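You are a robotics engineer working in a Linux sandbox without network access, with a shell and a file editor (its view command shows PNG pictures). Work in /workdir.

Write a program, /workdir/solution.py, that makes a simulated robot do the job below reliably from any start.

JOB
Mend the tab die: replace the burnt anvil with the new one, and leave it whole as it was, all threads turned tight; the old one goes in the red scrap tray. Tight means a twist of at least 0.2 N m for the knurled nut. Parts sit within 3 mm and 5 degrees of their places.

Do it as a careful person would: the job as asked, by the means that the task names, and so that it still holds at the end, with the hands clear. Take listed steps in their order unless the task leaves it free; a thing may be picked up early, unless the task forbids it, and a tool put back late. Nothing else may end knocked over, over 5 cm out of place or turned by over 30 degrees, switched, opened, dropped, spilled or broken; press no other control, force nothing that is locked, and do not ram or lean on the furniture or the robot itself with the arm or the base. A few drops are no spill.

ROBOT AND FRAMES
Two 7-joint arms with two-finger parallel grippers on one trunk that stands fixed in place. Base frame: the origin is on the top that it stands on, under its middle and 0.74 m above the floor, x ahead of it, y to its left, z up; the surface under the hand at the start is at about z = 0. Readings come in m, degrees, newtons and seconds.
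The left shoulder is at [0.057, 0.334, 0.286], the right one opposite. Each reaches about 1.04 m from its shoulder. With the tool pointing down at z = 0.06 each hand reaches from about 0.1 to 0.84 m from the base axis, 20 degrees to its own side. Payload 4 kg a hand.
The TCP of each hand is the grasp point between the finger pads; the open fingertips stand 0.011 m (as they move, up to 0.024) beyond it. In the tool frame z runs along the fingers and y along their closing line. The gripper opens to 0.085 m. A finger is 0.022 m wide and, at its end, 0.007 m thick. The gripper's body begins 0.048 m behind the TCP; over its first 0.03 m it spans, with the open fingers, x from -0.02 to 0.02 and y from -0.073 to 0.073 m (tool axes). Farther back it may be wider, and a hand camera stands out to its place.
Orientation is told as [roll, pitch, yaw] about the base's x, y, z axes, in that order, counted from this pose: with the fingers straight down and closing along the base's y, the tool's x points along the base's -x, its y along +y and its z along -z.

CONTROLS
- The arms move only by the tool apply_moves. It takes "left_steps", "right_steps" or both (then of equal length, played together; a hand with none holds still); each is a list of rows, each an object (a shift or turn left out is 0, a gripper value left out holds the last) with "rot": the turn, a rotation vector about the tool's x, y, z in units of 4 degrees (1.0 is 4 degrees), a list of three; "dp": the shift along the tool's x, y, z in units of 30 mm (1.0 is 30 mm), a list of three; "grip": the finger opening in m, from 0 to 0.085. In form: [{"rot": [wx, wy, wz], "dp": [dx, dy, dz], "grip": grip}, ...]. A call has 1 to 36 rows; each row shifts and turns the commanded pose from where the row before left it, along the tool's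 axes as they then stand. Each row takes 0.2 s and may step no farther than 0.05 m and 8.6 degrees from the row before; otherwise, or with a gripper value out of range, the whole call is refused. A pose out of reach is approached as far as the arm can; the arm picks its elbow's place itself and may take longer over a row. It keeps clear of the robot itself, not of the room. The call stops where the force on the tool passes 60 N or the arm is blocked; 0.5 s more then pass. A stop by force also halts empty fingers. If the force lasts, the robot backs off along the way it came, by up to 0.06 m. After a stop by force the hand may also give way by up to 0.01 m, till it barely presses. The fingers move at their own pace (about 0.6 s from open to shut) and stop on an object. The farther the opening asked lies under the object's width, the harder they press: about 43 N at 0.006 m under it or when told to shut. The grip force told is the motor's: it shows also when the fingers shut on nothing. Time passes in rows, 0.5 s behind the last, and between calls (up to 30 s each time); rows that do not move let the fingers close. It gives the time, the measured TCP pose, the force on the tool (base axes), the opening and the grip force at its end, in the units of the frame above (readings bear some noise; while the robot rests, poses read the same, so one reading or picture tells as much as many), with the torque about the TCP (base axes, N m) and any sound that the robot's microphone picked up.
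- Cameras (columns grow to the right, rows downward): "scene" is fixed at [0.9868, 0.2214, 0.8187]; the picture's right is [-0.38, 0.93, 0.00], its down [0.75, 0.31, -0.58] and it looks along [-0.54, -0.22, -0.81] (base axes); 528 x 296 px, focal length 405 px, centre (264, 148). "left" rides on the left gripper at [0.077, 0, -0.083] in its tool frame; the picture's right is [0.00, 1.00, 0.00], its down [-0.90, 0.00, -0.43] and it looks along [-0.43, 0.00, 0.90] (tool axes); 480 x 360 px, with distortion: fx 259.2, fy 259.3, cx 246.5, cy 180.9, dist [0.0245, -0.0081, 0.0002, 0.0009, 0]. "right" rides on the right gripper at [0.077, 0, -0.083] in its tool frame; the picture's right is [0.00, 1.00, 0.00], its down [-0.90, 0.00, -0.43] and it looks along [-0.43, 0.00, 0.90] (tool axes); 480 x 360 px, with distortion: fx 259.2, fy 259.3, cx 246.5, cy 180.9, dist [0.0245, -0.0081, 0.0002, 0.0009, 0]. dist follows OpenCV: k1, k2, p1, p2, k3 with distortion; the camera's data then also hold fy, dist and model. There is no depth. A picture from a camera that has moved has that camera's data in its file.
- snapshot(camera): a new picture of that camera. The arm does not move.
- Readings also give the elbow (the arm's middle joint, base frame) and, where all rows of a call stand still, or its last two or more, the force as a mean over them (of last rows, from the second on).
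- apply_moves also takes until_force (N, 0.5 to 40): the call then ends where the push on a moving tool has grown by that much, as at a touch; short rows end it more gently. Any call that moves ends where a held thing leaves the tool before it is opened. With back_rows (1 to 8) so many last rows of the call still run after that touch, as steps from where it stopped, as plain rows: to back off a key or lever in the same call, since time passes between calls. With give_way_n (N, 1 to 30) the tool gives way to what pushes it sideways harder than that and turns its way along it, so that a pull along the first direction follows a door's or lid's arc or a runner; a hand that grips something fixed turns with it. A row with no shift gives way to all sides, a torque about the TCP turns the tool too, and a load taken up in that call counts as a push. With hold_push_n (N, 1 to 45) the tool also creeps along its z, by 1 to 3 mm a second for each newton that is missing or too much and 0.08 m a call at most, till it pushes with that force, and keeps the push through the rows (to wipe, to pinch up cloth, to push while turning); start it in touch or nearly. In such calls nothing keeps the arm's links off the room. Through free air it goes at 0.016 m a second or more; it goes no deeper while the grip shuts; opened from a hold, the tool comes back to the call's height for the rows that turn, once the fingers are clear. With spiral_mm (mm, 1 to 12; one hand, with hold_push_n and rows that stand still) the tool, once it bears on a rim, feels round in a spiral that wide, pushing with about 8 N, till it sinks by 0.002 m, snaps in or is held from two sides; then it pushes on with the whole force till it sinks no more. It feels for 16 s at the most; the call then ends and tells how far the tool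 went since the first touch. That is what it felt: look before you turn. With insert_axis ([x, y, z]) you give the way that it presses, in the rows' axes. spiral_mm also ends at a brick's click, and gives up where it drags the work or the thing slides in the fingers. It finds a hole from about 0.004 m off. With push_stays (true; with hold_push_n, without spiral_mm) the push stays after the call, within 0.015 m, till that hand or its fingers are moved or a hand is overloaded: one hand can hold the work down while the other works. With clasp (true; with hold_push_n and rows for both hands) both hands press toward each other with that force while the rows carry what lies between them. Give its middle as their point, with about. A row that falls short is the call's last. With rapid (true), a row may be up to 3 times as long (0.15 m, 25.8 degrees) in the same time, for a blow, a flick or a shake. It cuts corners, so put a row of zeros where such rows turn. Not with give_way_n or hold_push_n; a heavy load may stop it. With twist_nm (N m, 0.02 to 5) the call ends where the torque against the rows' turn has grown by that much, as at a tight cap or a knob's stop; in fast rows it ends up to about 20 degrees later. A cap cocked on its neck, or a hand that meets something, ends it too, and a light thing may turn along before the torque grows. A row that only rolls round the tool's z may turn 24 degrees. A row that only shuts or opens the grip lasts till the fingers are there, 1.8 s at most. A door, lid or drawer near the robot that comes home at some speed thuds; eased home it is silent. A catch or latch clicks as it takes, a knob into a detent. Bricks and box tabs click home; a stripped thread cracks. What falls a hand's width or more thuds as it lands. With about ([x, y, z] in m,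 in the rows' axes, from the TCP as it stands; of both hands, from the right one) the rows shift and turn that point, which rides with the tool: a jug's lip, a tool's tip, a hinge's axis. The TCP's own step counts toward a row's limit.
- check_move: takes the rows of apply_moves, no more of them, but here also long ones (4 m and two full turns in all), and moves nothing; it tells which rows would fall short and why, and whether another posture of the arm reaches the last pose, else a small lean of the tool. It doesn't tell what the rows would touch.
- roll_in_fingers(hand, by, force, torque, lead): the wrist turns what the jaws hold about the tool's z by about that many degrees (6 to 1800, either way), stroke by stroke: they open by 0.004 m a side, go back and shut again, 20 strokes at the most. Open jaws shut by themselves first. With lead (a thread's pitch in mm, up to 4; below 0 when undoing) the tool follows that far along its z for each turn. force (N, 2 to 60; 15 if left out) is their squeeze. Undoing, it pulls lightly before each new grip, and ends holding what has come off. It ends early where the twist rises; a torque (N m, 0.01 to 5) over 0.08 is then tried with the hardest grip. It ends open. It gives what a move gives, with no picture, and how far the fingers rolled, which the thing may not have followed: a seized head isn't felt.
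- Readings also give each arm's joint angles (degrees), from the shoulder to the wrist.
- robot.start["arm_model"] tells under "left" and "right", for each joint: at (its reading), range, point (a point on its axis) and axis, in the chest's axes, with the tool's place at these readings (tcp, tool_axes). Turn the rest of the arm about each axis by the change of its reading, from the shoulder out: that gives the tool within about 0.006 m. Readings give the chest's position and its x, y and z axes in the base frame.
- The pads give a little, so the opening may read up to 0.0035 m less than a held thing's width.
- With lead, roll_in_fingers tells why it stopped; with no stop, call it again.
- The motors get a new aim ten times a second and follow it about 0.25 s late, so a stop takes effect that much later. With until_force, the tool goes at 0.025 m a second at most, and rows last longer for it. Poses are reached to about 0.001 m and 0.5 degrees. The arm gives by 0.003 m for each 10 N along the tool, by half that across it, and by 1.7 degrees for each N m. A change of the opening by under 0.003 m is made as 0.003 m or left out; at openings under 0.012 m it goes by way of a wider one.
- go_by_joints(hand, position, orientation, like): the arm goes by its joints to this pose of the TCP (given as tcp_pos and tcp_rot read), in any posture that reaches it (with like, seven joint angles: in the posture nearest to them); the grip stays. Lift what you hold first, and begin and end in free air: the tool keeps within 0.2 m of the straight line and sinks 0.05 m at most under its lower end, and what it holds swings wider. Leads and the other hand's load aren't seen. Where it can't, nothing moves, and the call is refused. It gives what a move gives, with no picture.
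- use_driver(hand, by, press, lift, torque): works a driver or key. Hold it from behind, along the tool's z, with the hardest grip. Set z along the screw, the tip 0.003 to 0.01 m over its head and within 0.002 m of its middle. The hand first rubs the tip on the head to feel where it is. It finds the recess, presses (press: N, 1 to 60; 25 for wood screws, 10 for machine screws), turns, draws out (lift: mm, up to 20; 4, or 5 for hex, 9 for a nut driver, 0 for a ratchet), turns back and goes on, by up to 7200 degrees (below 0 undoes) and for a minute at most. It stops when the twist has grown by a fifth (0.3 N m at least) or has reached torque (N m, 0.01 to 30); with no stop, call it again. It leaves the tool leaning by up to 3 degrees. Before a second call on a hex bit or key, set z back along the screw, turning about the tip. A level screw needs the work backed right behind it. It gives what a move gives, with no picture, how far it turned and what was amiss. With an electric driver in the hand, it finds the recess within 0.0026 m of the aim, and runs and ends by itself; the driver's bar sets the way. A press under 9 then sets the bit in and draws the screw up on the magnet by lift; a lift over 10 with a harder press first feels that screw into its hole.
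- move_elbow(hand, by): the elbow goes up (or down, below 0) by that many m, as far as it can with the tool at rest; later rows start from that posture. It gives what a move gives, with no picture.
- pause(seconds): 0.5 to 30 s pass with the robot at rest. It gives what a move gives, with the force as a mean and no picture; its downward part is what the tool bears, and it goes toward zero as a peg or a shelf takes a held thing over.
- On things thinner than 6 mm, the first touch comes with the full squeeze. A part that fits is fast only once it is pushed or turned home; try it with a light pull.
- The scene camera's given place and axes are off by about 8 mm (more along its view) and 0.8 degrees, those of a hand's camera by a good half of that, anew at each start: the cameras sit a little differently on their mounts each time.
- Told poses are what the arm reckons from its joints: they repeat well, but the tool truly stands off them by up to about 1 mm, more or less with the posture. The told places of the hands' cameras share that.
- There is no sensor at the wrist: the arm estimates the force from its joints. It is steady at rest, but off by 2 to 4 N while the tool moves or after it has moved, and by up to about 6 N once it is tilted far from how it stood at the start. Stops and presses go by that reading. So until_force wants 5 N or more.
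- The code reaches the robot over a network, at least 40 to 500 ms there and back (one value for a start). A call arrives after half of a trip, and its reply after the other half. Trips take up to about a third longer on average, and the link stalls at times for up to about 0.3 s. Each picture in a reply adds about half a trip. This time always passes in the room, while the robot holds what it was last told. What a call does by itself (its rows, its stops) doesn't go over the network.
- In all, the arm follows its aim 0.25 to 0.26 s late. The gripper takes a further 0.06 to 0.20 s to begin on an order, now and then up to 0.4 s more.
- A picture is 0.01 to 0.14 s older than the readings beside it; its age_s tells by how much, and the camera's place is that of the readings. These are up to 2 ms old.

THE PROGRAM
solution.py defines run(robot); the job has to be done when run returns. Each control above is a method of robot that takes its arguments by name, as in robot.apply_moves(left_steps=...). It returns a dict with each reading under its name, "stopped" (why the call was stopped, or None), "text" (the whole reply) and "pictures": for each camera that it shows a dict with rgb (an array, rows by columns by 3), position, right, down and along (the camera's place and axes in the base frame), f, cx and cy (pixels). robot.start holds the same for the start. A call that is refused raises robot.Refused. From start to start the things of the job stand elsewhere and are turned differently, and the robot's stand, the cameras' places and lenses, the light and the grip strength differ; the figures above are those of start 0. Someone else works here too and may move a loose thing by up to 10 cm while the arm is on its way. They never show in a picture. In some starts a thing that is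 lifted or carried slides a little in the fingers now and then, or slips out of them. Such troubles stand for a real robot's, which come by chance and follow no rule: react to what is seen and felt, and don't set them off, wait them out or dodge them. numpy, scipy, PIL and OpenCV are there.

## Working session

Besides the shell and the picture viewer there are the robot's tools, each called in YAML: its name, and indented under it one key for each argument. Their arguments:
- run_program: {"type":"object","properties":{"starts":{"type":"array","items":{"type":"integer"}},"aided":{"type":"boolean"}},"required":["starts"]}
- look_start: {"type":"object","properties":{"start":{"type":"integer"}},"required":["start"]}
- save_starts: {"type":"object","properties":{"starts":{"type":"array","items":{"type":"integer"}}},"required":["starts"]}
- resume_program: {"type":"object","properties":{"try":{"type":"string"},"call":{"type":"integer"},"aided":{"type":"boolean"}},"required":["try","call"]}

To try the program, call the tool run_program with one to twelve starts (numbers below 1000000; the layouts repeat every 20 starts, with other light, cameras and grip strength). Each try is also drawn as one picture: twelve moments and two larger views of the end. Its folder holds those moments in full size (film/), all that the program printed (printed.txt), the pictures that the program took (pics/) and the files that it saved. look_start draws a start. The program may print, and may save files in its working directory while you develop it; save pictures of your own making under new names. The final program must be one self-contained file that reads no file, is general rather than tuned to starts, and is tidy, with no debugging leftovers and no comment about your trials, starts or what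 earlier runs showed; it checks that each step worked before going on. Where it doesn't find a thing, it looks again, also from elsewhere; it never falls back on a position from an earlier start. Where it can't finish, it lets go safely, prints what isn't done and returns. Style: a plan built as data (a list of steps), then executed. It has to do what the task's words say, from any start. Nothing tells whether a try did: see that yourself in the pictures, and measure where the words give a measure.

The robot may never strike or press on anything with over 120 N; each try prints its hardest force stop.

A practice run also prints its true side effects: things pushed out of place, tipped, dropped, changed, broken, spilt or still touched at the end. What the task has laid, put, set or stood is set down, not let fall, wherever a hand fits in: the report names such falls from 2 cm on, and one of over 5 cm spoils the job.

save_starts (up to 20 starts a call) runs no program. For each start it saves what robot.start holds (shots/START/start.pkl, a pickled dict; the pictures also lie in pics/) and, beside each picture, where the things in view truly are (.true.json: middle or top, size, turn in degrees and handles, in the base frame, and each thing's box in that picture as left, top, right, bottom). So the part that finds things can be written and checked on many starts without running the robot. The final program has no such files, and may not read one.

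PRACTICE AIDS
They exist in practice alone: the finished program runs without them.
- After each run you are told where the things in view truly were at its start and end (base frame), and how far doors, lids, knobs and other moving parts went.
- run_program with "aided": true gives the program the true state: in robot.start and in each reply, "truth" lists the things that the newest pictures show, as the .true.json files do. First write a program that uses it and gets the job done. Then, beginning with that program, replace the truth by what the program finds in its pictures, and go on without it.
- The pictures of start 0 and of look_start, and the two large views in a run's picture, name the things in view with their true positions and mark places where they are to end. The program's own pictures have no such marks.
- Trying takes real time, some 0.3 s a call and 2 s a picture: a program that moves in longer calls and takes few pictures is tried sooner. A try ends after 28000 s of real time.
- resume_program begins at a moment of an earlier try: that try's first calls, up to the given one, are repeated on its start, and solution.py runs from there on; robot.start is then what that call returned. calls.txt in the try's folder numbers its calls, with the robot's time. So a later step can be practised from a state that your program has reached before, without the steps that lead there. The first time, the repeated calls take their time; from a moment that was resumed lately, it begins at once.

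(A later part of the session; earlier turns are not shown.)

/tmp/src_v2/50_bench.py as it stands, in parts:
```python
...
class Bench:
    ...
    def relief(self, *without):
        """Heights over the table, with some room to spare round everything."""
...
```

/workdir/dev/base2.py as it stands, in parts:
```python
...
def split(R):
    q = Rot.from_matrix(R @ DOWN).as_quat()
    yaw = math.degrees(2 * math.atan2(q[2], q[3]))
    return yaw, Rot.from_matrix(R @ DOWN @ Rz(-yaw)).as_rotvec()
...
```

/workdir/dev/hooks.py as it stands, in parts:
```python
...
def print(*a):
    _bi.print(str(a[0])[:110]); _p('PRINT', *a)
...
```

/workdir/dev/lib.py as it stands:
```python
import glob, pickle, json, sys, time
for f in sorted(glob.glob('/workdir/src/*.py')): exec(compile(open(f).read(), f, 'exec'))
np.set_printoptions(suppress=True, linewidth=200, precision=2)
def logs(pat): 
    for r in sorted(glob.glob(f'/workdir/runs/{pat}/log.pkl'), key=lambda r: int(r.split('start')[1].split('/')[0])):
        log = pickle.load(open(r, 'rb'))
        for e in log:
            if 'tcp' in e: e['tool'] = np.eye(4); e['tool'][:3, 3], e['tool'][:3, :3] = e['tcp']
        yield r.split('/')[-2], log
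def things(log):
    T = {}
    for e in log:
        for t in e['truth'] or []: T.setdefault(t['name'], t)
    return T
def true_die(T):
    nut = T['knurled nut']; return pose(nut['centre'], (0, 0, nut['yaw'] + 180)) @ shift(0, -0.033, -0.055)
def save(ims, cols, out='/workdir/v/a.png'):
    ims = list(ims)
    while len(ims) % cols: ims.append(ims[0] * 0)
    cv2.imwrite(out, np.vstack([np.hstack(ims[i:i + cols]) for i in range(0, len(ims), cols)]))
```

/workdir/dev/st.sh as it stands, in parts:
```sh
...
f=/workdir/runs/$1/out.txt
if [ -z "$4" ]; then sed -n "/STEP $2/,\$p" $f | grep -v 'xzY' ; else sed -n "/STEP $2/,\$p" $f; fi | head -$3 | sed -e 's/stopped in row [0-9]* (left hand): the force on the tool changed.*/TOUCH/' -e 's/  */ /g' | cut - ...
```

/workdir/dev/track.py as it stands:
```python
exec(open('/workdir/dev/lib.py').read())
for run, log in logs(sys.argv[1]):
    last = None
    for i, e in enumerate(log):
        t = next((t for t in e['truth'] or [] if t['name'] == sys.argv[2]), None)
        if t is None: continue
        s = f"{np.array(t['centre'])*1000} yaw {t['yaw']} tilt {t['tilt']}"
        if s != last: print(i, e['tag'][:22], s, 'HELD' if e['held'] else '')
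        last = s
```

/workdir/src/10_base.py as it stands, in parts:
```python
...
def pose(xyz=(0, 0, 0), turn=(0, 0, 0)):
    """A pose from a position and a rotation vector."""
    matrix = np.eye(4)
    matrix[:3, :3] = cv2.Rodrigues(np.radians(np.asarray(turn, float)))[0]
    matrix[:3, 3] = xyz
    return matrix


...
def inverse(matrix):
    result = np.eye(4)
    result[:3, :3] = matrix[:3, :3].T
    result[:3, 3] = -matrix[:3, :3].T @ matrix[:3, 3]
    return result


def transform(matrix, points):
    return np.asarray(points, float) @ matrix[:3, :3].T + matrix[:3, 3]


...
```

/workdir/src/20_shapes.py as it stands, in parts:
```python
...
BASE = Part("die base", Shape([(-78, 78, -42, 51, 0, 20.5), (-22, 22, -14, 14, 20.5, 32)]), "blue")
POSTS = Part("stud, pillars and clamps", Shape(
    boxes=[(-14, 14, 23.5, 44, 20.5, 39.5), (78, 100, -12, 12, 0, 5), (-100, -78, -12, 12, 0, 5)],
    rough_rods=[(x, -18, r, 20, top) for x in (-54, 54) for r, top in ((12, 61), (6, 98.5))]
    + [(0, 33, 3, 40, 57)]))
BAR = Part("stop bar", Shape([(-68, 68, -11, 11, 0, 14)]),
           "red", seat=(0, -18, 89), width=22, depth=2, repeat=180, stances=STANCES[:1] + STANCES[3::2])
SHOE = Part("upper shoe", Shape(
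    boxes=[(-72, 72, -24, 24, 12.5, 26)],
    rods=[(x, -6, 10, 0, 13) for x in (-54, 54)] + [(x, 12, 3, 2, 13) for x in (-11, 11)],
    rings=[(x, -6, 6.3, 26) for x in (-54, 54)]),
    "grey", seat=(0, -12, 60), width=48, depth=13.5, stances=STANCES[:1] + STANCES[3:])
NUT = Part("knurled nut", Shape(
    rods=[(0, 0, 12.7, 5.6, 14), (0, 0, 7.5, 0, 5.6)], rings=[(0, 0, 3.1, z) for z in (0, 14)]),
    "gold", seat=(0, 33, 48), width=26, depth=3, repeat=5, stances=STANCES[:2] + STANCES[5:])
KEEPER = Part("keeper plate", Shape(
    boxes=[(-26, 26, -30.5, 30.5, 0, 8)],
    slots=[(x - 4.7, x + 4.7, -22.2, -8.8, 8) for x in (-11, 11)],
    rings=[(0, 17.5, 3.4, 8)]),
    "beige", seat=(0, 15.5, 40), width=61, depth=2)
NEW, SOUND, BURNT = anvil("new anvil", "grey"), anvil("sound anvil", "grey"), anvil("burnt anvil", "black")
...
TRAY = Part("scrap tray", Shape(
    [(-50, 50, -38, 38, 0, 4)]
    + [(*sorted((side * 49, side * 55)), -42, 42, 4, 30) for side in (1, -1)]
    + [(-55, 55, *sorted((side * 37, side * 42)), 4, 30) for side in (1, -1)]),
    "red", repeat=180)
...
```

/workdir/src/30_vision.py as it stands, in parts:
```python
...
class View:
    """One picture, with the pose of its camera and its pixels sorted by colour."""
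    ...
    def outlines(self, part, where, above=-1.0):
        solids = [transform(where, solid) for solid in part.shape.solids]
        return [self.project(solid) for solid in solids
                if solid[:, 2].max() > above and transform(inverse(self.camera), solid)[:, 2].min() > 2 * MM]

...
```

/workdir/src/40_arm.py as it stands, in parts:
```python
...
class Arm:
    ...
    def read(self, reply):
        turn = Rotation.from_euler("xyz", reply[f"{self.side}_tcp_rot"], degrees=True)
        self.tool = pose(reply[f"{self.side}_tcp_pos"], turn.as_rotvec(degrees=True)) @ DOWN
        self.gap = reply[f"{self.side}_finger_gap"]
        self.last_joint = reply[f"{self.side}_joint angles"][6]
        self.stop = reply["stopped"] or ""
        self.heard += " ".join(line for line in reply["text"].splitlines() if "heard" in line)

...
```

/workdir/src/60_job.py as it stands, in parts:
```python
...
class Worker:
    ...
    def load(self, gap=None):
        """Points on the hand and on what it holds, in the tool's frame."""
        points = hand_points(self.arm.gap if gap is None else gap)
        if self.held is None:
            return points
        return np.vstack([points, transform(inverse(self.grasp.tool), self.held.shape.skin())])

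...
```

run_program:
  starts: [8,13,14,15,16,17,18]
  aided: true

```text
start 8: the program ran to its end; ended at 2559 s after 614 calls; force stops 1, the hardest at 65 N; side effects: none; picture: runs/023_start8/film.png
truly, at the start (base frame, m): new anvil middle [0.468, 0.262, 0.014], turned -96.0 degrees; keeper plate middle [0.36, 0.276, 0.044], turned -135.0 degrees; upper die shoe middle [0.38, 0.257, 0.073], turned -135.0 degrees; knurled nut middle [0.348, 0.288, 0.055], turned -135.0 degrees; stop bar middle [0.384, 0.252, 0.096], turned -135.0 degrees; red scrap tray top [0.562, 0.378, 0.004], turned -132.0 degrees; die leaflet middle [0.582, -0.001, 0.133], turned -119.0 degrees; anvil holder middle [0.329, 0.095, 0.005], turned -135.0 degrees; yellow plug middle [0.694, 0.616, 0.007], turned 135.0 degrees; scrap tray middle [0.562, 0.378, 0.015], turned -132.0 degrees; black plug middle [0.717, 0.568, 0.007], turned 135.0 degrees; red plug middle [0.749, 0.529, 0.007], turned 135.0 degrees; blue plug middle [0.796, 0.505, 0.007], turned 135.0 degrees
truly, at the end (base frame, m): anvil middle [0.379, 0.273, 0.038], turned -135.0 degrees; new anvil middle [0.364, 0.257, 0.038], turned -135.0 degrees; keeper plate middle [0.361, 0.276, 0.044], turned -135.0 degrees; upper die shoe middle [0.431, 0.405, 0.072], turned 88.0 degrees; knurled nut middle [0.348, 0.288, 0.055], turned -91.0 degrees; stop bar middle [0.461, 0.16, 0.007], turned 45.0 degrees; burnt anvil middle [0.564, 0.377, 0.018], turned -175.0 degrees; red scrap tray top [0.562, 0.378, 0.004], turned -132.0 degrees; die leaflet middle [0.603, -0.005, 0.133], turned -124.0 degrees; scrap tray middle [0.562, 0.378, 0.015], turned -132.0 degrees; anvil holder middle [0.329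, 0.095, 0.005], turned -135.0 degrees
take off the upper shoe: the upper shoe slipped out of the fingers
put back the upper shoe: the upper shoe slipped out of the fingers
put back the upper shoe: the hand did not get there (stopped in row 16 (left hand): the force on the tool pass
put back the upper shoe: the upper shoe is nowhere to be seen
put back the upper shoe: the upper shoe is nowhere to be seen
put back the upper shoe: the upper shoe is nowhere to be seen
put back the upper shoe: the upper shoe is nowhere to be seen
put back the upper shoe: the upper shoe is nowhere to be seen
Not done: put back the upper shoe; press the stop bar home; see that the burnt anvil is still in the tray; tak

start 13: the program ran to its end; ended at 1222 s after 404 calls; force stops 0; side effects: none; picture: runs/023_start13/film.png
truly, at the start (base frame, m): new anvil middle [0.519, 0.304, 0.014], turned 6.0 degrees; keeper plate middle [0.466, 0.382, 0.044], turned -135.0 degrees; upper die shoe middle [0.486, 0.363, 0.073], turned -135.0 degrees; knurled nut middle [0.454, 0.394, 0.055], turned -135.0 degrees; stop bar middle [0.49, 0.358, 0.096], turned -135.0 degrees; red scrap tray top [0.668, 0.484, 0.004], turned -132.0 degrees; anvil holder middle [0.435, 0.201, 0.005], turned -135.0 degrees; scrap tray middle [0.668, 0.484, 0.015], turned -132.0 degrees
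truly, at the end (base frame, m): keeper plate middle [0.467, 0.382, 0.044], turned -135.0 degrees; upper die shoe middle [0.376, 0.46, 0.013], turned -134.0 degrees; knurled nut middle [0.454, 0.394, 0.055], turned -99.0 degrees; stop bar middle [0.559, 0.425, 0.056], turned -137.0 degrees; burnt anvil middle [0.667, 0.483, 0.018], turned -166.0 degrees; red scrap tray top [0.668, 0.484, 0.004], turned -132.0 degrees; anvil holder middle [0.435, 0.201, 0.005], turned -135.0 degrees; scrap tray middle [0.668, 0.484, 0.015], turned -132.0 degrees
take off the stop bar: the stop bar slipped out of the fingers
put back the upper shoe: the upper shoe does not go into its seat
put back the upper shoe: the upper shoe does not go into its seat
put back the upper shoe: the upper shoe does not go into its seat
put back the upper shoe: the upper shoe does not go into its seat
put back the upper shoe: the upper shoe does not go into its seat
put back the upper shoe: the upper shoe does not go into its seat
put back the upper shoe: the upper shoe does not go into its seat
Not done: put back the upper shoe; press the stop bar home; see that the burnt anvil is still in the tray; tak

start 14: the program ran to its end; ended at 710 s after 271 calls; force stops 0; side effects: none; picture: runs/023_start14/film.png
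truly, at the start (base frame, m): anvil middle [0.561, 0.025, 0.038], turned -180.0 degrees; new anvil middle [0.43, 0.149, 0.014], turned -94.0 degrees; keeper plate middle [0.55, 0.041, 0.044], turned -180.0 degrees; upper die shoe middle [0.55, 0.013, 0.073], turned -180.0 degrees; knurled nut middle [0.55, 0.058, 0.055], turned -180.0 degrees; stop bar middle [0.55, 0.007, 0.096], turned 180.0 degrees; burnt anvil middle [0.539, 0.025, 0.038], turned -180.0 degrees; red scrap tray top [0.765, -0.03, 0.004], turned -177.0 degrees; die leaflet middle [0.638, -0.211, 0.133], turned -179.0 degrees; anvil holder middle [0.4, -0.065, 0.005], turned 180.0 degrees; scrap tray middle [0.765, -0.03, 0.015], turned -177.0 degrees
truly, at the end (base frame, m): anvil middle [0.56, 0.025, 0.038], turned 180.0 degrees; keeper plate middle [0.55, 0.041, 0.044], turned 180.0 degrees; upper die shoe middle [0.7, 0.145, 0.013], turned 90.0 degrees; knurled nut middle [0.491, 0.131, 0.007], turned 149.0 degrees; stop bar middle [0.576, 0.19, 0.007], turned 89.0 degrees; burnt anvil middle [0.768, -0.033, 0.018], turned -171.0 degrees; red scrap tray top [0.765, -0.03, 0.004], turned -177.0 degrees; anvil holder middle [0.4, -0.065, 0.005], turned 180.0 degrees; scrap tray middle [0.765, -0.03, 0.015], turned -177.0 degrees; die leaflet middle [0.638, -0.211, 0.133], turned -179.0 degrees
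take off the stop bar: the stop bar slipped out of the fingers
turn the knurled nut tight: the knurled nut slipped out of the fingers
turn the knurled nut tight: the hand did not get there (out of reach)
turn the knurled nut tight: the hand did not get there (out of reach)
turn the knurled nut tight: the hand did not get there (out of reach)
turn the knurled nut tight: the hand did not get there (out of reach)
turn the knurled nut tight: the hand did not get there (out of reach)
turn the knurled nut tight: the hand did not get there (out of reach)
Not done: turn the knurled nut tight; put back the upper shoe; press the stop bar home; see that the burnt anv

start 15: the program ran to its end; ended at 1084 s after 351 calls; force stops 0; side effects: none; picture: runs/023_start15/film.png
truly, at the start (base frame, m): new anvil middle [0.573, -0.071, 0.014], turned -10.0 degrees; keeper plate middle [0.6, 0.041, 0.044], turned -180.0 degrees; upper die shoe middle [0.6, 0.013, 0.073], turned -180.0 degrees; knurled nut middle [0.6, 0.058, 0.055], turned -180.0 degrees; stop bar middle [0.6, 0.007, 0.096], turned 180.0 degrees; red scrap tray top [0.815, -0.03, 0.004], turned -177.0 degrees; anvil holder middle [0.45, -0.065, 0.005], turned 180.0 degrees; die leaflet middle [0.613, -0.325, 0.133], turned -178.0 degrees
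truly, at the end (base frame, m): anvil middle [0.611, 0.025, 0.038], turned 180.0 degrees; new anvil middle [0.589, 0.025, 0.038], turned 0.0 degrees; keeper plate middle [0.601, 0.041, 0.044], turned 180.0 degrees; upper die shoe middle [0.568, -0.124, 0.021], turned 90.0 degrees; knurled nut middle [0.6, 0.058, 0.055], turned -121.0 degrees; stop bar middle [0.601, 0.19, 0.007], turned 90.0 degrees; burnt anvil middle [0.819, -0.032, 0.018], turned 6.0 degrees; red scrap tray top [0.815, -0.03, 0.004], turned -177.0 degrees; anvil holder middle [0.45, -0.065, 0.005], turned 180.0 degrees; die leaflet middle [0.613, -0.325, 0.133], turned -178.0 degrees; scrap tray middle [0.815, -0.03, 0.015], turned -177.0 degrees
take off the upper shoe: the upper shoe slipped out of the fingers
put the burnt anvil in the scrap tray: the burnt anvil slipped out of the fingers
put back the upper shoe: the upper shoe slipped out of the fingers
put back the upper shoe: the upper shoe is no longer where it was
put back the upper shoe: the upper shoe is no longer where it was
put back the upper shoe: the upper shoe is no longer where it was
put back the upper shoe: the upper shoe is no longer where it was
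put back the upper shoe: the upper shoe is no longer where it was
put back the upper shoe: the upper shoe is no longer where it was
Not done: put back the upper shoe; press the stop bar home; see that the burnt anvil is still in the tray; tak

start 16: the program ran to its end; ended at 1398 s after 342 calls; force stops 0; side effects: none; picture: runs/023_start16/film.png
truly, at the start (base frame, m): anvil middle [0.561, 0.025, 0.038], turned -180.0 degrees; new anvil middle [0.45, -0.146, 0.014], turned -9.0 degrees; keeper plate middle [0.55, 0.041, 0.044], turned -180.0 degrees; upper die shoe middle [0.55, 0.013, 0.073], turned -180.0 degrees; knurled nut middle [0.55, 0.058, 0.055], turned -180.0 degrees; stop bar middle [0.55, 0.007, 0.096], turned 180.0 degrees; burnt anvil middle [0.539, 0.025, 0.038], turned -180.0 degrees; red scrap tray top [0.765, -0.03, 0.004], turned -177.0 degrees; anvil holder middle [0.4, -0.065, 0.005], turned 180.0 degrees; die leaflet middle [0.598, -0.332, 0.133], turned -173.0 degrees
truly, at the end (base frame, m): anvil middle [0.561, 0.025, 0.038], turned -180.0 degrees; new anvil middle [0.45, -0.146, 0.014], turned -9.0 degrees; keeper plate middle [0.55, 0.041, 0.044], turned -180.0 degrees; upper die shoe middle [0.559, 0.191, 0.021], turned 88.0 degrees; knurled nut middle [0.55, 0.058, 0.055], turned -180.0 degrees; stop bar middle [0.549, -0.125, 0.007], turned 90.0 degrees; burnt anvil middle [0.539, 0.025, 0.038], turned -180.0 degrees; red scrap tray top [0.765, -0.03, 0.004], turned -177.0 degrees; die leaflet middle [0.598, -0.332, 0.133], turned -173.0 degrees; scrap tray middle [0.765, -0.03, 0.015], turned -177.0 degrees; anvil holder middle [0.4, -0.065, 0.005], turned 180.0 degrees
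take off the upper shoe: the upper shoe slipped out of the fingers
take off the upper shoe: the hand did not get there (out of reach)
take off the upper shoe: the hand did not get there (out of reach)
take off the upper shoe: the hand did not get there (out of reach)
take off the upper shoe: the hand did not get there (out of reach)
take off the upper shoe: the upper shoe is nowhere to be seen
take off the upper shoe: the upper shoe is nowhere to be seen
Not done: take off the upper shoe; undo the knurled nut; take off the keeper plate; tell the burnt anvil from

start 17: the program ran to its end; ended at 440 s after 146 calls; force stops 0; side effects: none; picture: runs/023_start17/film.png
truly, at the start (base frame, m): anvil middle [0.511, 0.025, 0.038], turned -180.0 degrees; new anvil middle [0.428, -0.167, 0.014], turned -157.0 degrees; keeper plate middle [0.5, 0.041, 0.044], turned -180.0 degrees; upper die shoe middle [0.5, 0.013, 0.073], turned -180.0 degrees; knurled nut middle [0.5, 0.058, 0.055], turned -180.0 degrees; stop bar middle [0.5, 0.007, 0.096], turned 180.0 degrees; burnt anvil middle [0.489, 0.025, 0.038], turned -180.0 degrees; red scrap tray top [0.501, 0.134, 0.004], turned 165.0 degrees; anvil holder middle [0.35, -0.065, 0.005], turned 180.0 degrees; scrap tray middle [0.501, 0.134, 0.015], turned 165.0 degrees; die leaflet middle [0.531, -0.347, 0.133], turned 179.0 degrees
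truly, at the end (base frame, m): new anvil middle [0.428, -0.167, 0.014], turned -157.0 degrees; keeper plate middle [0.5, 0.04, 0.044], turned 180.0 degrees; upper die shoe middle [0.452, 0.053, 0.042], turned 163.0 degrees; knurled nut middle [0.5, 0.058, 0.055], turned 179.0 degrees; stop bar middle [0.501, -0.125, 0.007], turned 90.0 degrees; red scrap tray top [0.501, 0.134, 0.004], turned 165.0 degrees; scrap tray middle [0.501, 0.134, 0.015], turned 165.0 degrees; anvil holder middle [0.35, -0.065, 0.005], turned 180.0 degrees; die leaflet middle [0.531, -0.347, 0.133], turned 179.0 degrees
take off the upper shoe: the upper shoe slipped out of the fingers
undo the knurled nut: the fingers met something beside the knurled nut
undo the knurled nut: the knurled nut is no longer where it was
undo the knurled nut: the knurled nut is no longer where it was
undo the knurled nut: the knurled nut is no longer where it was
undo the knurled nut: the hand finds no way to the knurled nut
undo the knurled nut: the hand finds no way to the knurled nut
undo the knurled nut: the fingers did not shut on the knurled nut
Not done: undo the knurled nut; take off the keeper plate; tell the burnt anvil from the sound one; put the bu

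start 18: the program ran to its end; ended at 1310 s after 443 calls; force stops 0; side effects: none; picture: runs/023_start18/film.png
truly, at the start (base frame, m): anvil middle [0.561, 0.075, 0.038], turned -180.0 degrees; new anvil middle [0.598, -0.016, 0.014], turned 39.0 degrees; keeper plate middle [0.55, 0.091, 0.044], turned -180.0 degrees; upper die shoe middle [0.55, 0.063, 0.073], turned -180.0 degrees; knurled nut middle [0.55, 0.108, 0.055], turned -180.0 degrees; stop bar middle [0.55, 0.057, 0.096], turned 180.0 degrees; burnt anvil middle [0.539, 0.075, 0.038], turned -180.0 degrees; red scrap tray top [0.765, 0.02, 0.004], turned -177.0 degrees; die leaflet middle [0.448, -0.24, 0.133], turned 177.0 degrees; anvil holder middle [0.4, -0.015, 0.005], turned 180.0 degrees; scrap tray middle [0.765, 0.02, 0.015], turned -177.0 degrees
truly, at the end (base frame, m): keeper plate middle [0.551, 0.09, 0.044], turned -180.0 degrees; upper die shoe middle [0.55, 0.063, 0.073], turned -180.0 degrees; knurled nut middle [0.55, 0.108, 0.055], turned -115.0 degrees; stop bar middle [0.551, 0.058, 0.105], turned 180.0 degrees; burnt anvil middle [0.767, 0.02, 0.018], turned -24.0 degrees; red scrap tray top [0.765, 0.02, 0.004], turned -177.0 degrees; anvil holder middle [0.4, -0.015, 0.005], turned 180.0 degrees; scrap tray middle [0.765, 0.02, 0.015], turned -177.0 degrees; die leaflet middle [0.448, -0.24, 0.133], turned 177.0 degrees
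take off the stop bar: the stop bar slipped out of the fingers
put the burnt anvil in the scrap tray: the burnt anvil slipped out of the fingers
put the burnt anvil in the scrap tray: the hand did not get there (out of reach)
put the burnt anvil in the scrap tray: the hand did not get there (out of reach)
put the burnt anvil in the scrap tray: the hand did not get there (out of reach)
put the burnt anvil in the scrap tray: the hand did not get there (out of reach)
press the stop bar home: the stop bar slipped out of the fingers
press the stop bar home: there is no room for the stop bar
press the stop bar home: there is no room for the stop bar
press the stop bar home: there is no room for the stop bar
press the stop bar home: there is no room for the stop bar
press the stop bar home: there is no room for the stop bar
press the stop bar home: there is no room for the stop bar
Not done: press the stop bar home; see that the burnt anvil is still in the tray; take the hand clear.
```

```bash
cd /workdir; grep -h "^DROP " runs/023_start*/out.txt | tr -s ' ' | tr '\n' ';'; cat > dev/around.sh <<'EOF'
#!/bin/bash
# around.sh RUN 'text' before after [nth]
f=/workdir/runs/$1/out.txt; n=$(grep -n -- "$2" $f | sed -n "${5:-1}p" | cut -d: -f1)
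sed -n "$((n-$3)),$((n+$4))p" $f | awk '/judge/{s=$0; sub(/.* n=[0-9] /,"",s); s+=0; if(!j||s>b){b=s;l=$0}; j++; next} {if(j)print l" ("j")"; j=0; print} END{if(j)print l" ("j")"}' | sed -e 's/stopped in row [0-9]* (left hand): the force on the tool changed.*/TOUCH/' -e 's/left hand out of reach, approached as far as the arm can/OOR/' -e 's/  */ /g' -e 's/apply //' -e 's/gap 0/0/' | cut -c1-${W:-180}
EOF
chmod +x dev/around.sh; echo; echo == 14; dev/around.sh 023_start14 'did not get there' 8 10; echo == 16;  dev/around.sh 023_start16 'did not get there' 8 8; echo == 18; dev/around.sh 023_start18 'did not get there' 6 8
```

```text
DROP die stop bar [532.1 400.4 144.9] 0;DROP tumble stop bar [549.9 190.4 82.7] 77;DROP tumble knurled nut [475.4 145.6 114.4] 83;DROP tumble upper shoe [435.1 85.7 82.1] 63;DROP tumble upper shoe [ 554. -124. 83.5] 78;DROP die upper shoe [475.4 36.6 140.2] 0;DROP tumble stop bar [551.2 240.7 225.3] 0;DROP tumble stop bar [550.3 239.9 225.7] 0;DROP tumble upper shoe [372.3 475.3 68.4] 55;DROP tumble upper shoe [372.3 445.3 292.6] 81;
== 14
 #249 picture 65
 judge knurled nut xyZ n=1 0.75 moved 0.4 23.6 err [0.8 1. 0. ] yaw 54.4 tilt 0.0/0 (1)
 #250 [400.5 84.9 43. ] [ 0. 0. 149.8] F [-0.7 -1.5 -0.7] 0.042 
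 #251 {'until_force': 10} [400.8 85.4 26.7] [ 0. 0. 149.8] F [-1.2 0.4 0.5] 0.042 
 FEEL left 0.0
 #252 [400.9 85.3 26.8] [ 0. 0. 149.8] F [-1.2 0.5 0.6] 0.0252 
 #253 [401. 85.3 46.8] [ 0. 0.1 149.8] F [-0.2 0.4 -0.6] 0.0252 
 #254 [469.8 72.6 103.7] [ -0.2 0.1 -156.8] F [-1.1 -0.1 -1.6] 0.0252 OOR: row 13 (row 13: joint 6, 7 at its end (1 is at the shoulder); short by 0.01 m and 7.0 degrees)
PRINT turn the knurled nut tight: the hand did not get there (out of reach)
 #255 [469.5 72.7 133.4] [ -0.2 0.1 -156.8] F [-1. 0.5 -1.3] 0.0252 
 #256 [469.4 72.7 133.2] [ -0.2 0.1 -156.8] F [-0.9 0.6 -1.2] 0.0252 OOR: row 1 (row 1: joint 6, 7 at its end (1 is at the shoulder); short by 0.011 m and 8.0 degrees)
PRINT turn the knurled nut tight: the hand did not get there (out of reach)
 #257 [469.5 73.6 164.1] [ -0.2 0.1 -156.8] F [-1.6 0.4 0.2] 0.0252 
 #258 [469.5 73.6 163.9] [ -0.2 0.1 -156.8] F [-1.5 0.4 0.2] 0.0252 OOR: row 1 (row 1: joint 6, 7 at its end (1 is at the shoulder); short by 0.013 m and 8.0 degrees)
PRINT turn the knurled nut tight: the hand did not get there (out of reach)
 #259 [468.4 75.2 192.8] [ 0.2 0.2 -157.3] F [-0.4 0.5 -0.8] 0.0252 
 #260 [468.4 75.2 192.8] [ 0.2 0.2 -157.3] F [-0.3 0.5 -0.8] 0.0252 OOR: row 1 (row 1: joint 6, 7 at its end (1 is at the shoulder); short by 0.016 m and 8.0 degrees)
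PRINT turn the knurled nut tight: the hand did not get there (out of reach)
 #261 [467.7 77.1 215.6] [ 0.3 0.2 -157.8] F [ 1.1 -0.4 -1.2] 0.0252 OOR: row 4 (row 4: joint 6, 7 at its end (1 is at the shoulder); short by 0.008 m and 0.0 degrees)
== 16
 #87 picture 32
 #88 [564.5 209.6 144.5] [ -0.3 0.3 -148.4] F [ 0.3 -1.8 0.1] 0.0848 
 #89 picture 33
 #90 [648.1 169.3 249.2] [ 0.4 -0.1 164.4] F [ 0.3 -1.2 1.3] 0.0853 
 #91 picture 34
 #92 [470.1 184.4 250.2] [ -0.1 0.3 -111.9] F [ 1.3 -1.3 0.4] 0.0848 
 #93 picture 35
 #94 [ 439.6 -248.4 171.6] [-8.6 4.3 56.9] F [-0.4 -0.7 1.6] 0.0848 OOR: row 27 (row 27: the arm would meet the other arm; short by 0.017 m and 7.0 degrees)
PRINT take off the upper shoe: the hand did not get there (out of reach)
 #95 [ 439.7 -248.1 171.8] [-8.6 4.3 56.9] F [-0.5 -0.7 1.5] 0.0853 
 #96 [ 439.3 -248.7 194.3] [-8.6 4.3 57. ] F [ 0.3 -0.3 -0.1] 0.0853 OOR: row 4 (row 4: the arm would meet the other arm; short by 0.008 m and 0.0 degrees)
 #97 [558.6 190. 145.2] [-0.1 0.1 90. ] F [ 0. -4.1 0. ] 0.0853 
 #98 picture 36
 #99 [556.1 190. 144.2] [ 0.1 -0.1 59.5] F [ 1.7 -2.4 -0.4] 0.0848 
 #100 picture 37
 #101 [556.3 190. 144.5] [ -0.3 0. -150.4] F [ 1.1 -1.3 0.4] 0.0848 
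 #102 picture 38
== 18
 #124 picture 30
 #125 [539.9 -24.8 128.4] [-0.2 0.1 83.4] F [-0.4 -0.1 -0.1] 0.0849 
 #126 picture 31
 #127 [539.8 -24.6 128.3] [ -0.1 0.1 -126.8] F [-0.2 -0.1 -0.4] 0.0849 
 #128 picture 32
 #129 [ 411.2 -166.2 310.6] [ -0.2 0.2 180. ] F [ 1. -0.7 0. ] 0.0849 OOR: row 14 (row 14: the arm would meet the other arm; short by 0.007 m and 2.0 degrees)
PRINT put the burnt anvil in the scrap tray: the hand did not get there (out of reach)
 #130 [ 411.6 -165.9 310.9] [ -0.1 0.2 -179.9] F [ 1.1 -0.6 -0.2] 0.0849 
 #131 [ 411.6 -166.4 340.3] [ -0.1 0.1 -179.9] F [ 0.2 0.4 -0.3] 0.0849 
 #132 [718.5 41.8 151.9] [ 9.3 17.3 -175.4] F [-0.3 0.6 0.4] 0.0849 
 #133 picture 33
 judge scrap tray xyZ n=1 0.69 moved 0.2 0.1 err [-0.1 -0.2 0. ] yaw -0.0 tilt 0.0/0 (1)
 #134 [539.2 -24.3 127.6] [ 0.1 0. -179.6] F [ 0.2 -0.2 0.5] 0.0849 
 #135 picture 34
 #136 [539.7 -24.5 128.6] [ 0. -0.2 83.4] F [-0.4 -0.1 -0.1] 0.0849 
```

```bash
cd /workdir; cat > dev/pics.py <<'EOF'
exec(open('/workdir/dev/lib.py').read())
# pics.py cols scale run:i,i  -> whole pictures with believed things outlined
P = {p.name: p for p in (BASE, POSTS, BAR, SHOE, NUT, KEEPER, NEW, BURNT, SOUND, TRAY)}
cols, sc = int(sys.argv[1]), float(sys.argv[2]); ims = []
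for a in sys.argv[3:]:
    run, idx = a.split(':'); log = next(logs(run))[1]
    for i in map(int, idx.split(',')):
        e = log[i]; v = View(e['pic'], e['gap'], e['mount'], e['tint']); im = e['pic']['rgb'][..., ::-1].copy()
        th = [(P[n], w) for n, w in e['places'].items() if P[n] not in (BASE, POSTS)]
        if e['held']: th.append((P[e['held'][0]], v.tool @ inverse(e['held'][1])))
        for p, w in th:
            for o in v.outlines(p, w): cv2.polylines(im, [cv2.convexHull(np.clip(o, -3000, 3000).astype(np.int32))], True, (0, 255, 0), 1)
        im = cv2.resize(im[::-1, ::-1].copy(), None, fx=sc, fy=sc, interpolation=cv2.INTER_AREA)
        cv2.putText(im, f"{run[4:]} {i % len(log)}", (5, 15), 0, 0.5, (0, 255, 255), 1); ims.append(im)
save(ims, cols)
EOF
for r in 8 13 15 16 17 18; do echo "== $r"; grep -n -e '^DROP ' -e PRINT -e picture runs/023_start$r/out.txt | awk '/picture/{p=$NF; next} {print p": "$0}' | cut -c1-100 | uniq -f1 | head -5; done; python dev/track.py 023_start15 'upper die shoe' | tail -3;  python dev/track.py 023_start16 'upper die shoe' | tail -2; python dev/track.py 023_start17 'upper die shoe' | tail -2;  python dev/track.py 023_start8 'upper die shoe' | tail -6; python dev/track.py 023_start13 'stop bar' | tail -3;  python dev/track.py 023_start18 'stop bar' | tail -7
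```

```text
== 8
15: 78:DROP tumble upper shoe [372.3 475.3  68.4] 55
15: 80:PRINT take off the upper shoe: the upper shoe slipped out of the fingers
57: 334:DROP tumble upper shoe [372.3 445.3 292.6] 81
57: 336:PRINT put back the upper shoe: the upper shoe slipped out of the fingers
76: 425:PRINT put back the upper shoe: the hand did not get there (stopped in row 16 (left hand): th
== 13
12: 59:DROP die stop bar [532.1 400.4 144.9] 0
12: 61:PRINT take off the stop bar: the stop bar slipped out of the fingers
60: 341:PRINT put back the upper shoe: the upper shoe does not go into its seat
68: 381:PRINT put back the upper shoe: the upper shoe does not go into its seat
75: 419:PRINT put back the upper shoe: the upper shoe does not go into its seat
== 15
16: 81:DROP tumble upper shoe [435.1  85.7  82.1] 63
16: 83:PRINT take off the upper shoe: the upper shoe slipped out of the fingers
29: 173:PRINT put the burnt anvil in the scrap tray: the burnt anvil slipped out of the fingers
71: 411:DROP tumble upper shoe [ 554.  -124.    83.5] 78
71: 413:PRINT put back the upper shoe: the upper shoe slipped out of the fingers
== 16
15: 80:PRINT take off the upper shoe: the upper shoe slipped out of the fingers
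35: 124:PRINT take off the upper shoe: the hand did not get there (out of reach)
56: 170:PRINT take off the upper shoe: the hand did not get there (out of reach)
78: 218:PRINT take off the upper shoe: the hand did not get there (out of reach)
100: 266:PRINT take off the upper shoe: the hand did not get there (out of reach)
== 17
15: 79:DROP die upper shoe [475.4  36.6 140.2] 0
15: 81:PRINT take off the upper shoe: the upper shoe slipped out of the fingers
29: 123:PRINT undo the knurled nut: the fingers met something beside the knurled nut
33: 137:PRINT undo the knurled nut: the knurled nut is no longer where it was
37: 152:PRINT undo the knurled nut: the knurled nut is no longer where it was
== 18
12: 57:DROP tumble stop bar [551.2 240.7 225.3] 0
12: 59:PRINT take off the stop bar: the stop bar slipped out of the fingers
28: 169:PRINT put the burnt anvil in the scrap tray: the burnt anvil slipped out of the fingers
32: 182:PRINT put the burnt anvil in the scrap tray: the hand did not get there (out of reach)
39: 201:PRINT put the burnt anvil in the scrap tray: the hand did not get there (out of reach)
0 find the die [600.  13.  73.] yaw -180.0 tilt 0 
17 take off the upper sho [461.  85.  13.] yaw 92.0 tilt 0 
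72 put back the upper sho [ 568. -124.   21.] yaw 90.0 tilt 58 
0 find the die [550.  13.  73.] yaw -180.0 tilt 0 
16 take off the upper sho [559. 191.  21.] yaw 88.0 tilt 58 
16 take off the upper sho [451.  55.  44.] yaw 159.0 tilt 33 
30 undo the knurled nut [452.  53.  42.] yaw 163.0 tilt 30 
16 take off the upper sho [358. 472.  13.] yaw 100.0 tilt 0 
58 put back the upper sho [446. 368.  16.] yaw 134.0 tilt 173 
65 put back the upper sho [386. 430.  37.] yaw 0.0 tilt 179 HELD
66 put back the upper sho [387. 430.  13.] yaw 0.0 tilt 180 
70 put back the upper sho [431. 407.  96.] yaw 12.0 tilt 90 HELD
71 put back the upper sho [431. 405.  72.] yaw 88.0 tilt 90 
89 put back the upper sho [558. 426.  56.] yaw -135.0 tilt 50 HELD
96 put back the upper sho [559. 426.  56.] yaw -136.0 tilt 50 HELD
104 put back the upper sho [559. 425.  56.] yaw -137.0 tilt 50 HELD
113 press the stop bar hom [552.  57. 105.] yaw 180.0 tilt 180 HELD
114 press the stop bar hom [550.  57. 125.] yaw -180.0 tilt 180 HELD
115 press the stop bar hom [552.  57. 105.] yaw 180.0 tilt 180 HELD
116 press the stop bar hom [550.  57. 125.] yaw 180.0 tilt 180 HELD
117 press the stop bar hom [552.  58. 105.] yaw 180.0 tilt 180 HELD
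118 press the stop bar hom [550.  57. 125.] yaw -180.0 tilt 180 HELD
119 press the stop bar hom [552.  58. 105.] yaw 180.0 tilt 180 HELD
```

```bash
cd /workdir; python dev/pics.py 3 0.9 023_start16:16,17,18 023_start15:73,75,76 023_start17:16,17,19 023_start8:71,72,73 023_start13:13,14,59
```

```text
(no output)
```

View /workdir/v/a.png

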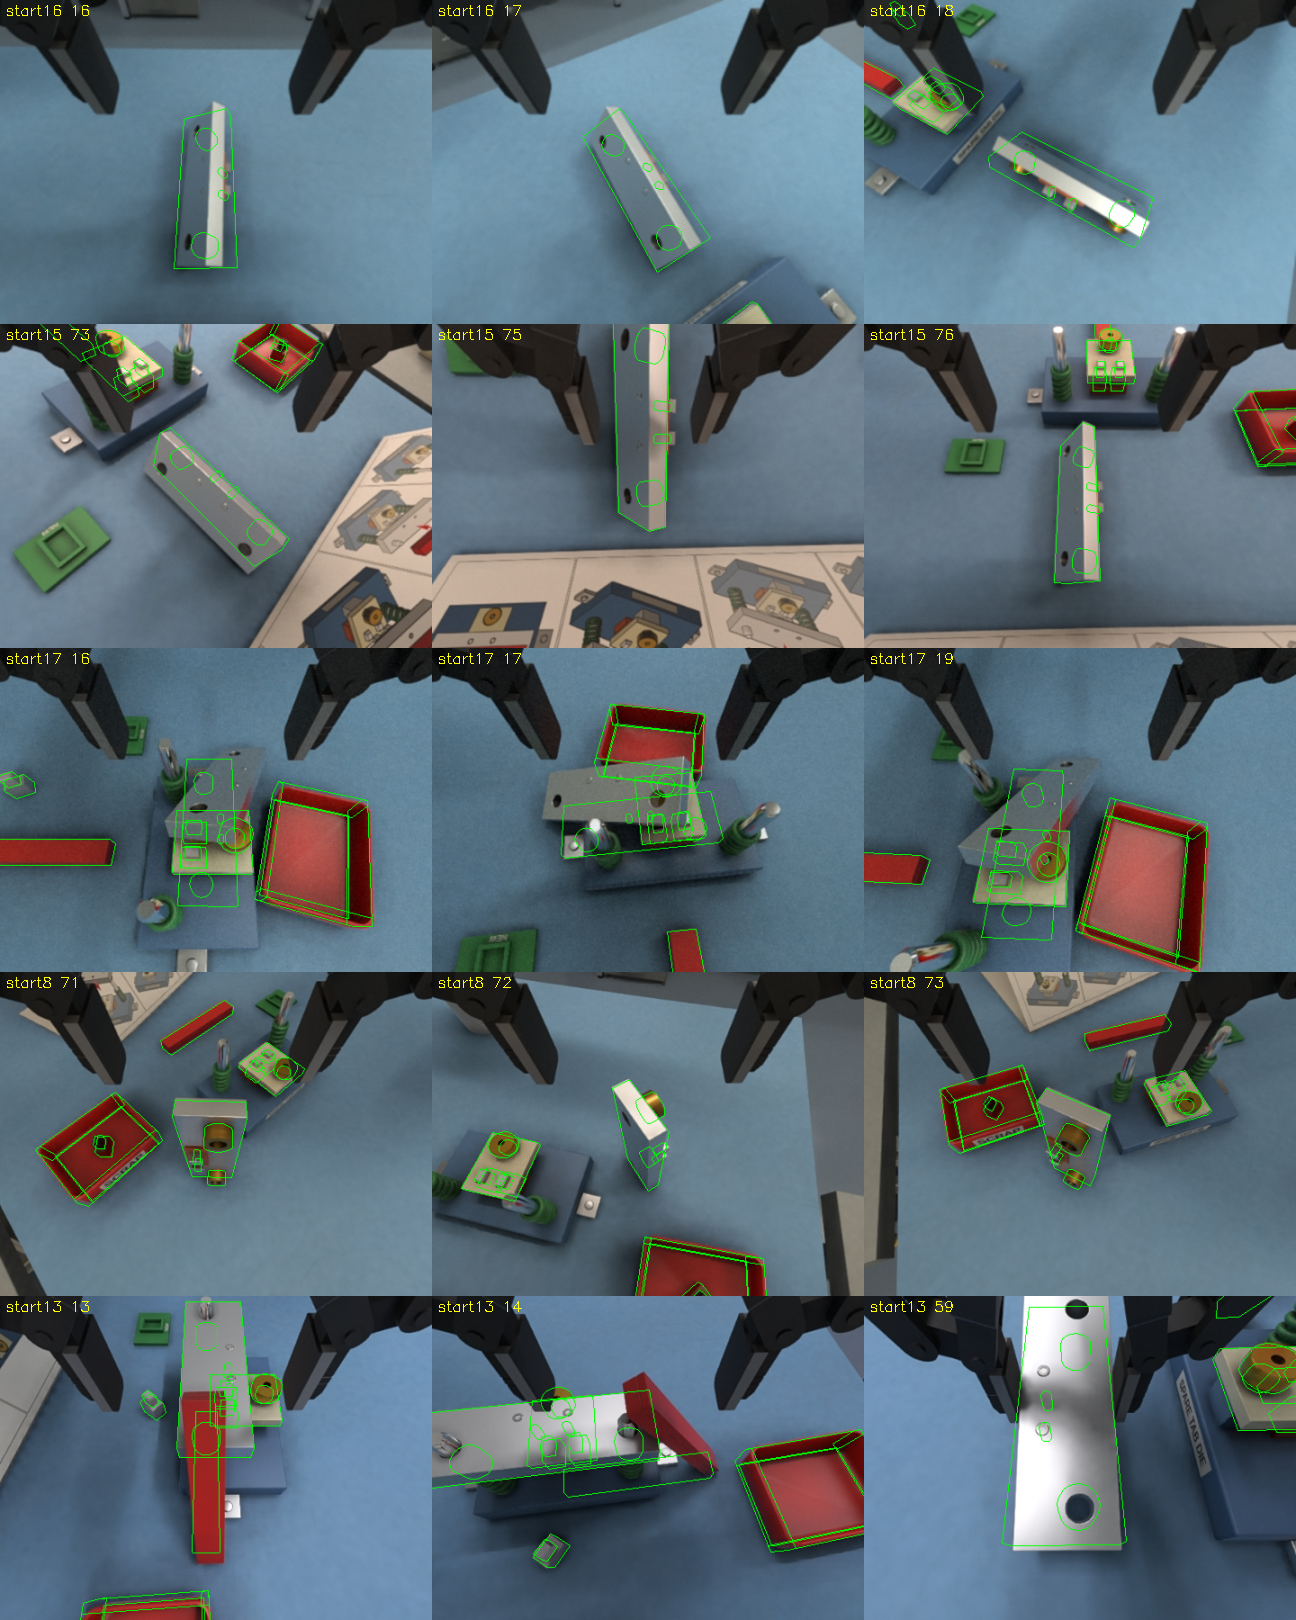

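```bash
cd /workdir; echo == 17; dev/around.sh 023_start17 'shoe slipped' 0 36 | grep -v picture | tail -12; echo == 18; dev/around.sh 023_start18 'no room' 14 0; dev/around.sh 023_start18 'DROP ' 0 30 2 | grep -e judge -e GRASP -e DROP; echo == 8;  dev/around.sh 023_start8 'did not get there' 8 3; python dev/pics.py 3 0.9 023_start8:75,76,77 023_start18:108,109,110; python - <<'EOF'
import cv2, numpy as np
a = cv2.imread('/workdir/v/a.png'); r = [cv2.resize(cv2.imread(f'/workdir/runs/023_start{s}/relief.png'), (432, 432)) for s in (8, 18, 16)]
cv2.imwrite('/workdir/v/a.png', np.vstack([a, np.hstack(r)]))
EOF
```

```text
== 17
 #65 [444. 50.1 130.6] [ 0.1 0. 179.2] F [0. 0.6 0.7] 0.0844 
 #67 [444.3 50.3 127.3] [-0.3 0. 82.7] F [-1.2 0.3 0.3] 0.0844 
 #69 [443.5 49.9 126.5] [ 0. -0.2 -127.4] F [ 0.4 -0.7 0. ] 0.0844 
 judge upper shoe xyzXYZ n=3 0.56 moved 5.6 12.1 err [-9.9 3.8 -5.1] yaw 0.3 tilt 33.2/33 (2)
 #71 [450.6 28.4 127.2] [ -0.2 0.1 177.7] F [-1. 1.5 -0.6] 0.0844 
 #73 [448.6 28.7 126.2] [-0.1 0.2 81.2] F [0. 0.2 0. ] 0.0844 
 #75 [450.1 28.2 126.4] [ 0.1 -0.1 -128.8] F [-0.1 -0.5 0.2] 0.0844 
 judge upper shoe xyzXYZ n=3 0.63 moved 7.0 11.6 err [-1.3 0.8 0.2] yaw 0.7 tilt 34.4/33 (2)
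STEP undo the knurled nut cpu 129
 #77 [500.1 58.3 178.6] [ 0. 0.2 148. ] F [-0.6 1.1 -0.6] 0.0844 
 judge knurled nut xyZ n=1 0.75 moved 0.7 8.8 err [-0.9 -0.1 0. ] yaw -6.7 tilt 0.0/0 (1)
 #79 [499.5 58.1 122.9] [ 0. 0. 148.] F [-1.4 0.3 0.5] 0.0416 
== 18
 #395 [701.3 164.8 44.8] [-0.1 0.4 89.8] F [ 1.4 0.6 -0.1] 0.038 
 #396 {'until_force': 10} [701. 163.8 25.8] [-0.1 -0.2 89.8] F [ 0.1 0. -0.3] 0.038 
 FEEL left 0.0
 #397 [701.1 163.8 25.9] [-0.1 -0.2 89.8] F [-0.1 0.1 0.2] 0.0221 
 #398 [700.8 163.5 45.5] [-0.1 -0.2 89.8] F [ 0.1 0.1 -1.5] 0.0221 
 #399 [549.8 56.2 144. ] [ -0.4 -0.1 179.8] F [ 1.2 1.2 -0.5] 0.0221 
 #400 picture 108
 GRASP stop bar slide [ 0. -0. 0.1] [0. 0. 0.] err [ 0. -0.1 0.1] yaw -0.1 tilt 0.4/180
 #401 [550.8 57.2 143.7] [ 0. 0.3 -179.7] F [ 0.6 0.6 -0.8] 0.0221 
 #402 {'until_force': 10} [550.6 57.2 123.9] [ 0. -0.1 -179.7] F [-1.1 -0.8 1.1] 0.0221 TOUCH
 FEEL left 9.1
 #403 {'hold_push_n': 10, 'spiral_mm': 4} [552.6 57.6 122.1] [ 0.3 0.4 -179.6] F [-1.2 0.3 6.2] 0.0221 the left tool went since the first touch: [0.0017, 0.0004, -0.0017] time: 117
 #404 picture 109
 GRASP stop bar slide [-0. 0. -2.3] [-0. -0. -0.] err [0.1 0. 0.5] yaw 0.6 tilt 0.6/180
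PRINT press the stop bar home: there is no room for the stop bar
DROP tumble stop bar [550.3 239.9 225.7] 0
 judge stop bar xyZ n=3 0.88 moved 1.7 0.6 err [-0.3 -0.7 0. ] yaw -0.4 tilt 0.0/0 (4)
 judge stop bar xyZ n=1 0.98 moved 0.2 0.0 err [-0.4 -0.6 0. ] yaw -0.4 tilt 180.0/0 (1)
 GRASP stop bar slide [-0. 0. -0.1] [ 0. -0. -0.] err [-0.5 -0.6 -0. ] yaw -8.9 tilt 90.0/90
== 8
 #299 [551.7 109. 209.4] [ -0.2 -0.1 -122.2] F [-1.8 0.8 1.3] 0.0853 
 #300 picture 74
 judge upper shoe xyZ n=1 0.00 moved 0.0 0.0 err [1.3 1.6 0. ] yaw 2.1 tilt 90.0/90 (1)
 #301 [551.8 109. 228.1] [ -0.2 0. 113.2] F [ 0.1 0.6 -0.2] 0.0853 
 #302 picture 75
 #303 [551.2 109. 212.2] [ -0.2 0. -96.9] F [1.7 2.1 2. ] 0.0853 
 #304 picture 76
 #305 [662. 167.7 171. ] [ 7.9 -0.2 -112.8] F [-0.6 0.1 2.1] 0.0856 stopped in row 16 (left hand): the force on the tool passed its limit at 65 N (the reading
PRINT put back the upper shoe: the hand did not get there (stopped in row 16 (left hand): the force on the tool passed its limit at 65 N (the readings are from after the stop); the
 #306 [662.8 168.5 173.4] [ 7. 0. -112.7] F [-1.6 0.5 3.6] 0.0859 
 #307 [663.1 167.9 202.5] [ 6.8 0.1 -112.7] F [ 1.2 -0.1 0. ] 0.0853 
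 #308 [432.2 399.5 193.7] [ -0.5 0.1 -87.5] F [0.5 2.1 1.5] 0.0853 
```

View /workdir/v/a.png

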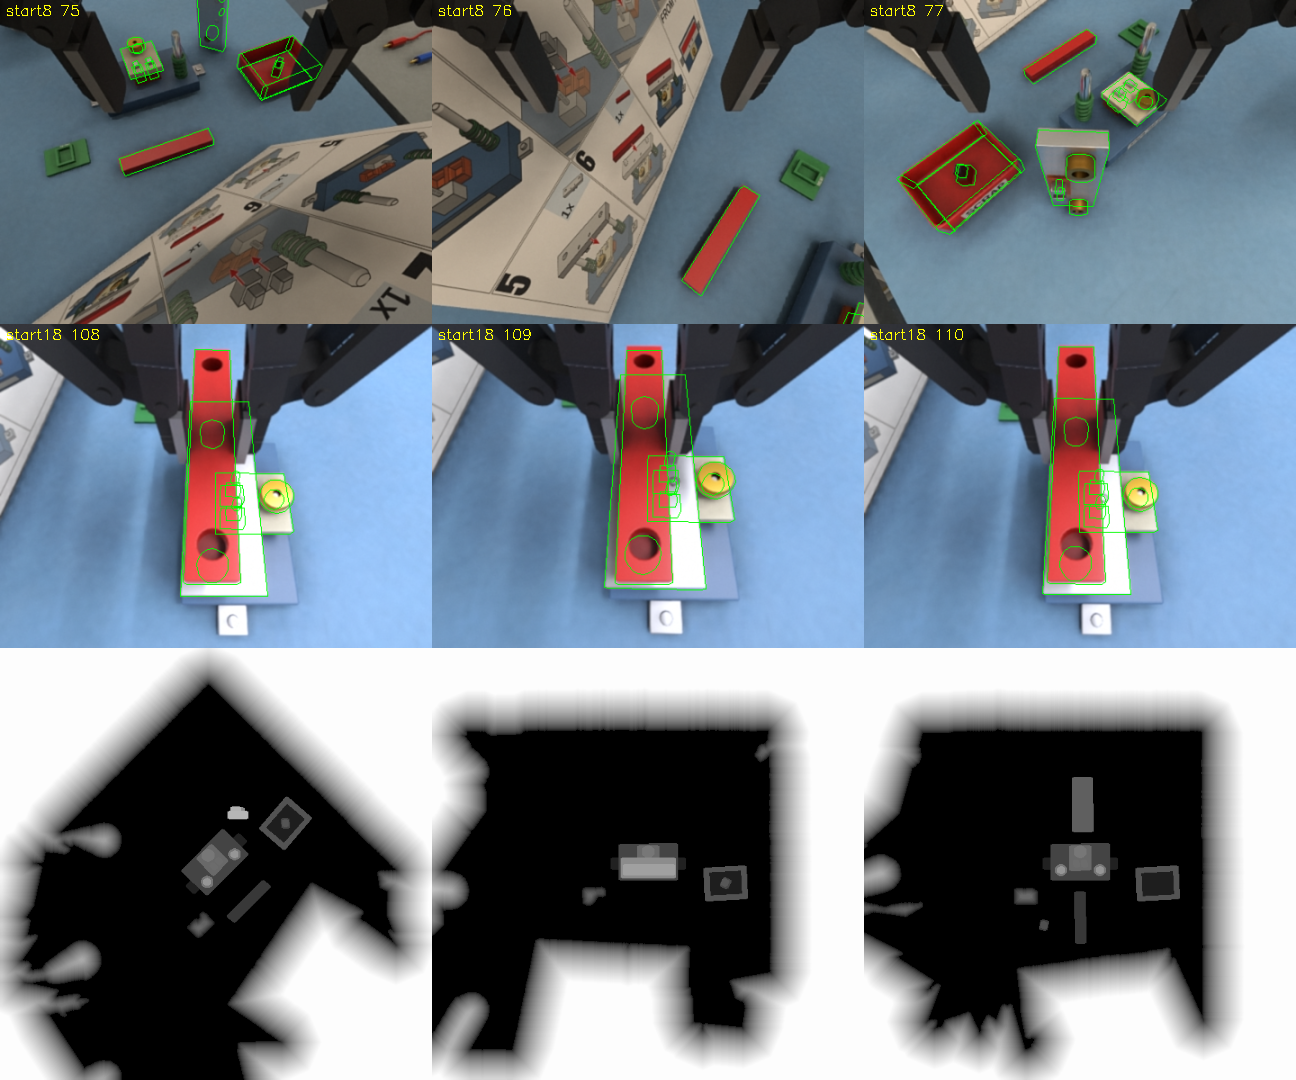

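```bash
cd /workdir; cat > dev/t10.py <<'EOF'
exec(open('/workdir/dev/lib.py').read())
for s in range(20):
    T = {}
    for f in glob.glob(f'/workdir/shots/{s}/pics/*.true.json'):
        j = json.load(open(f)); j = j if isinstance(j, list) else j.get('things', j)
        for t in j: T.setdefault(t['name'], t)
    for r in glob.glob(f'/workdir/runs/*_start{s}/log.pkl')[-1:]:
        for n, t in things(pickle.load(open(r, 'rb'))).items(): T.setdefault(n, t)
    L = T['die leaflet']; W = pose(L['centre'], (0, 0, L['yaw'])); out = []
    for n in ('new anvil', 'red scrap tray', 'stop bar'):
        t = T[n]; p = transform(inverse(W), t.get('centre') or t.get('top'))[:2]
        out.append((np.abs(p) - np.array(L['size'][:2]) / 2).round(2))
    print(s, L['size'], *out)
EOF
python dev/t10.py; python - <<'EOF'
import cv2, numpy as np
a = [cv2.imread(f'/workdir/shots/{s}/pics/' + [f for f in __import__('os').listdir(f'/workdir/shots/{s}/pics') if f.endswith('scene.png')][0]) for s in (8, 16)]
cv2.imwrite('/workdir/v/a.png', np.hstack(a))
EOF
```

```text
Traceback (most recent call last):
  File "/workdir/dev/t10.py", line 8, in <module>
    for n, t in things(pickle.load(open(r, 'rb'))).items(): T.setdefault(n, t)
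                ~~~~~~^^^^^^^^^^^^^^^^^^^^^^^^^^^^
  File "<string>", line 13, in things
TypeError: tuple indices must be integers or slices, not str
```

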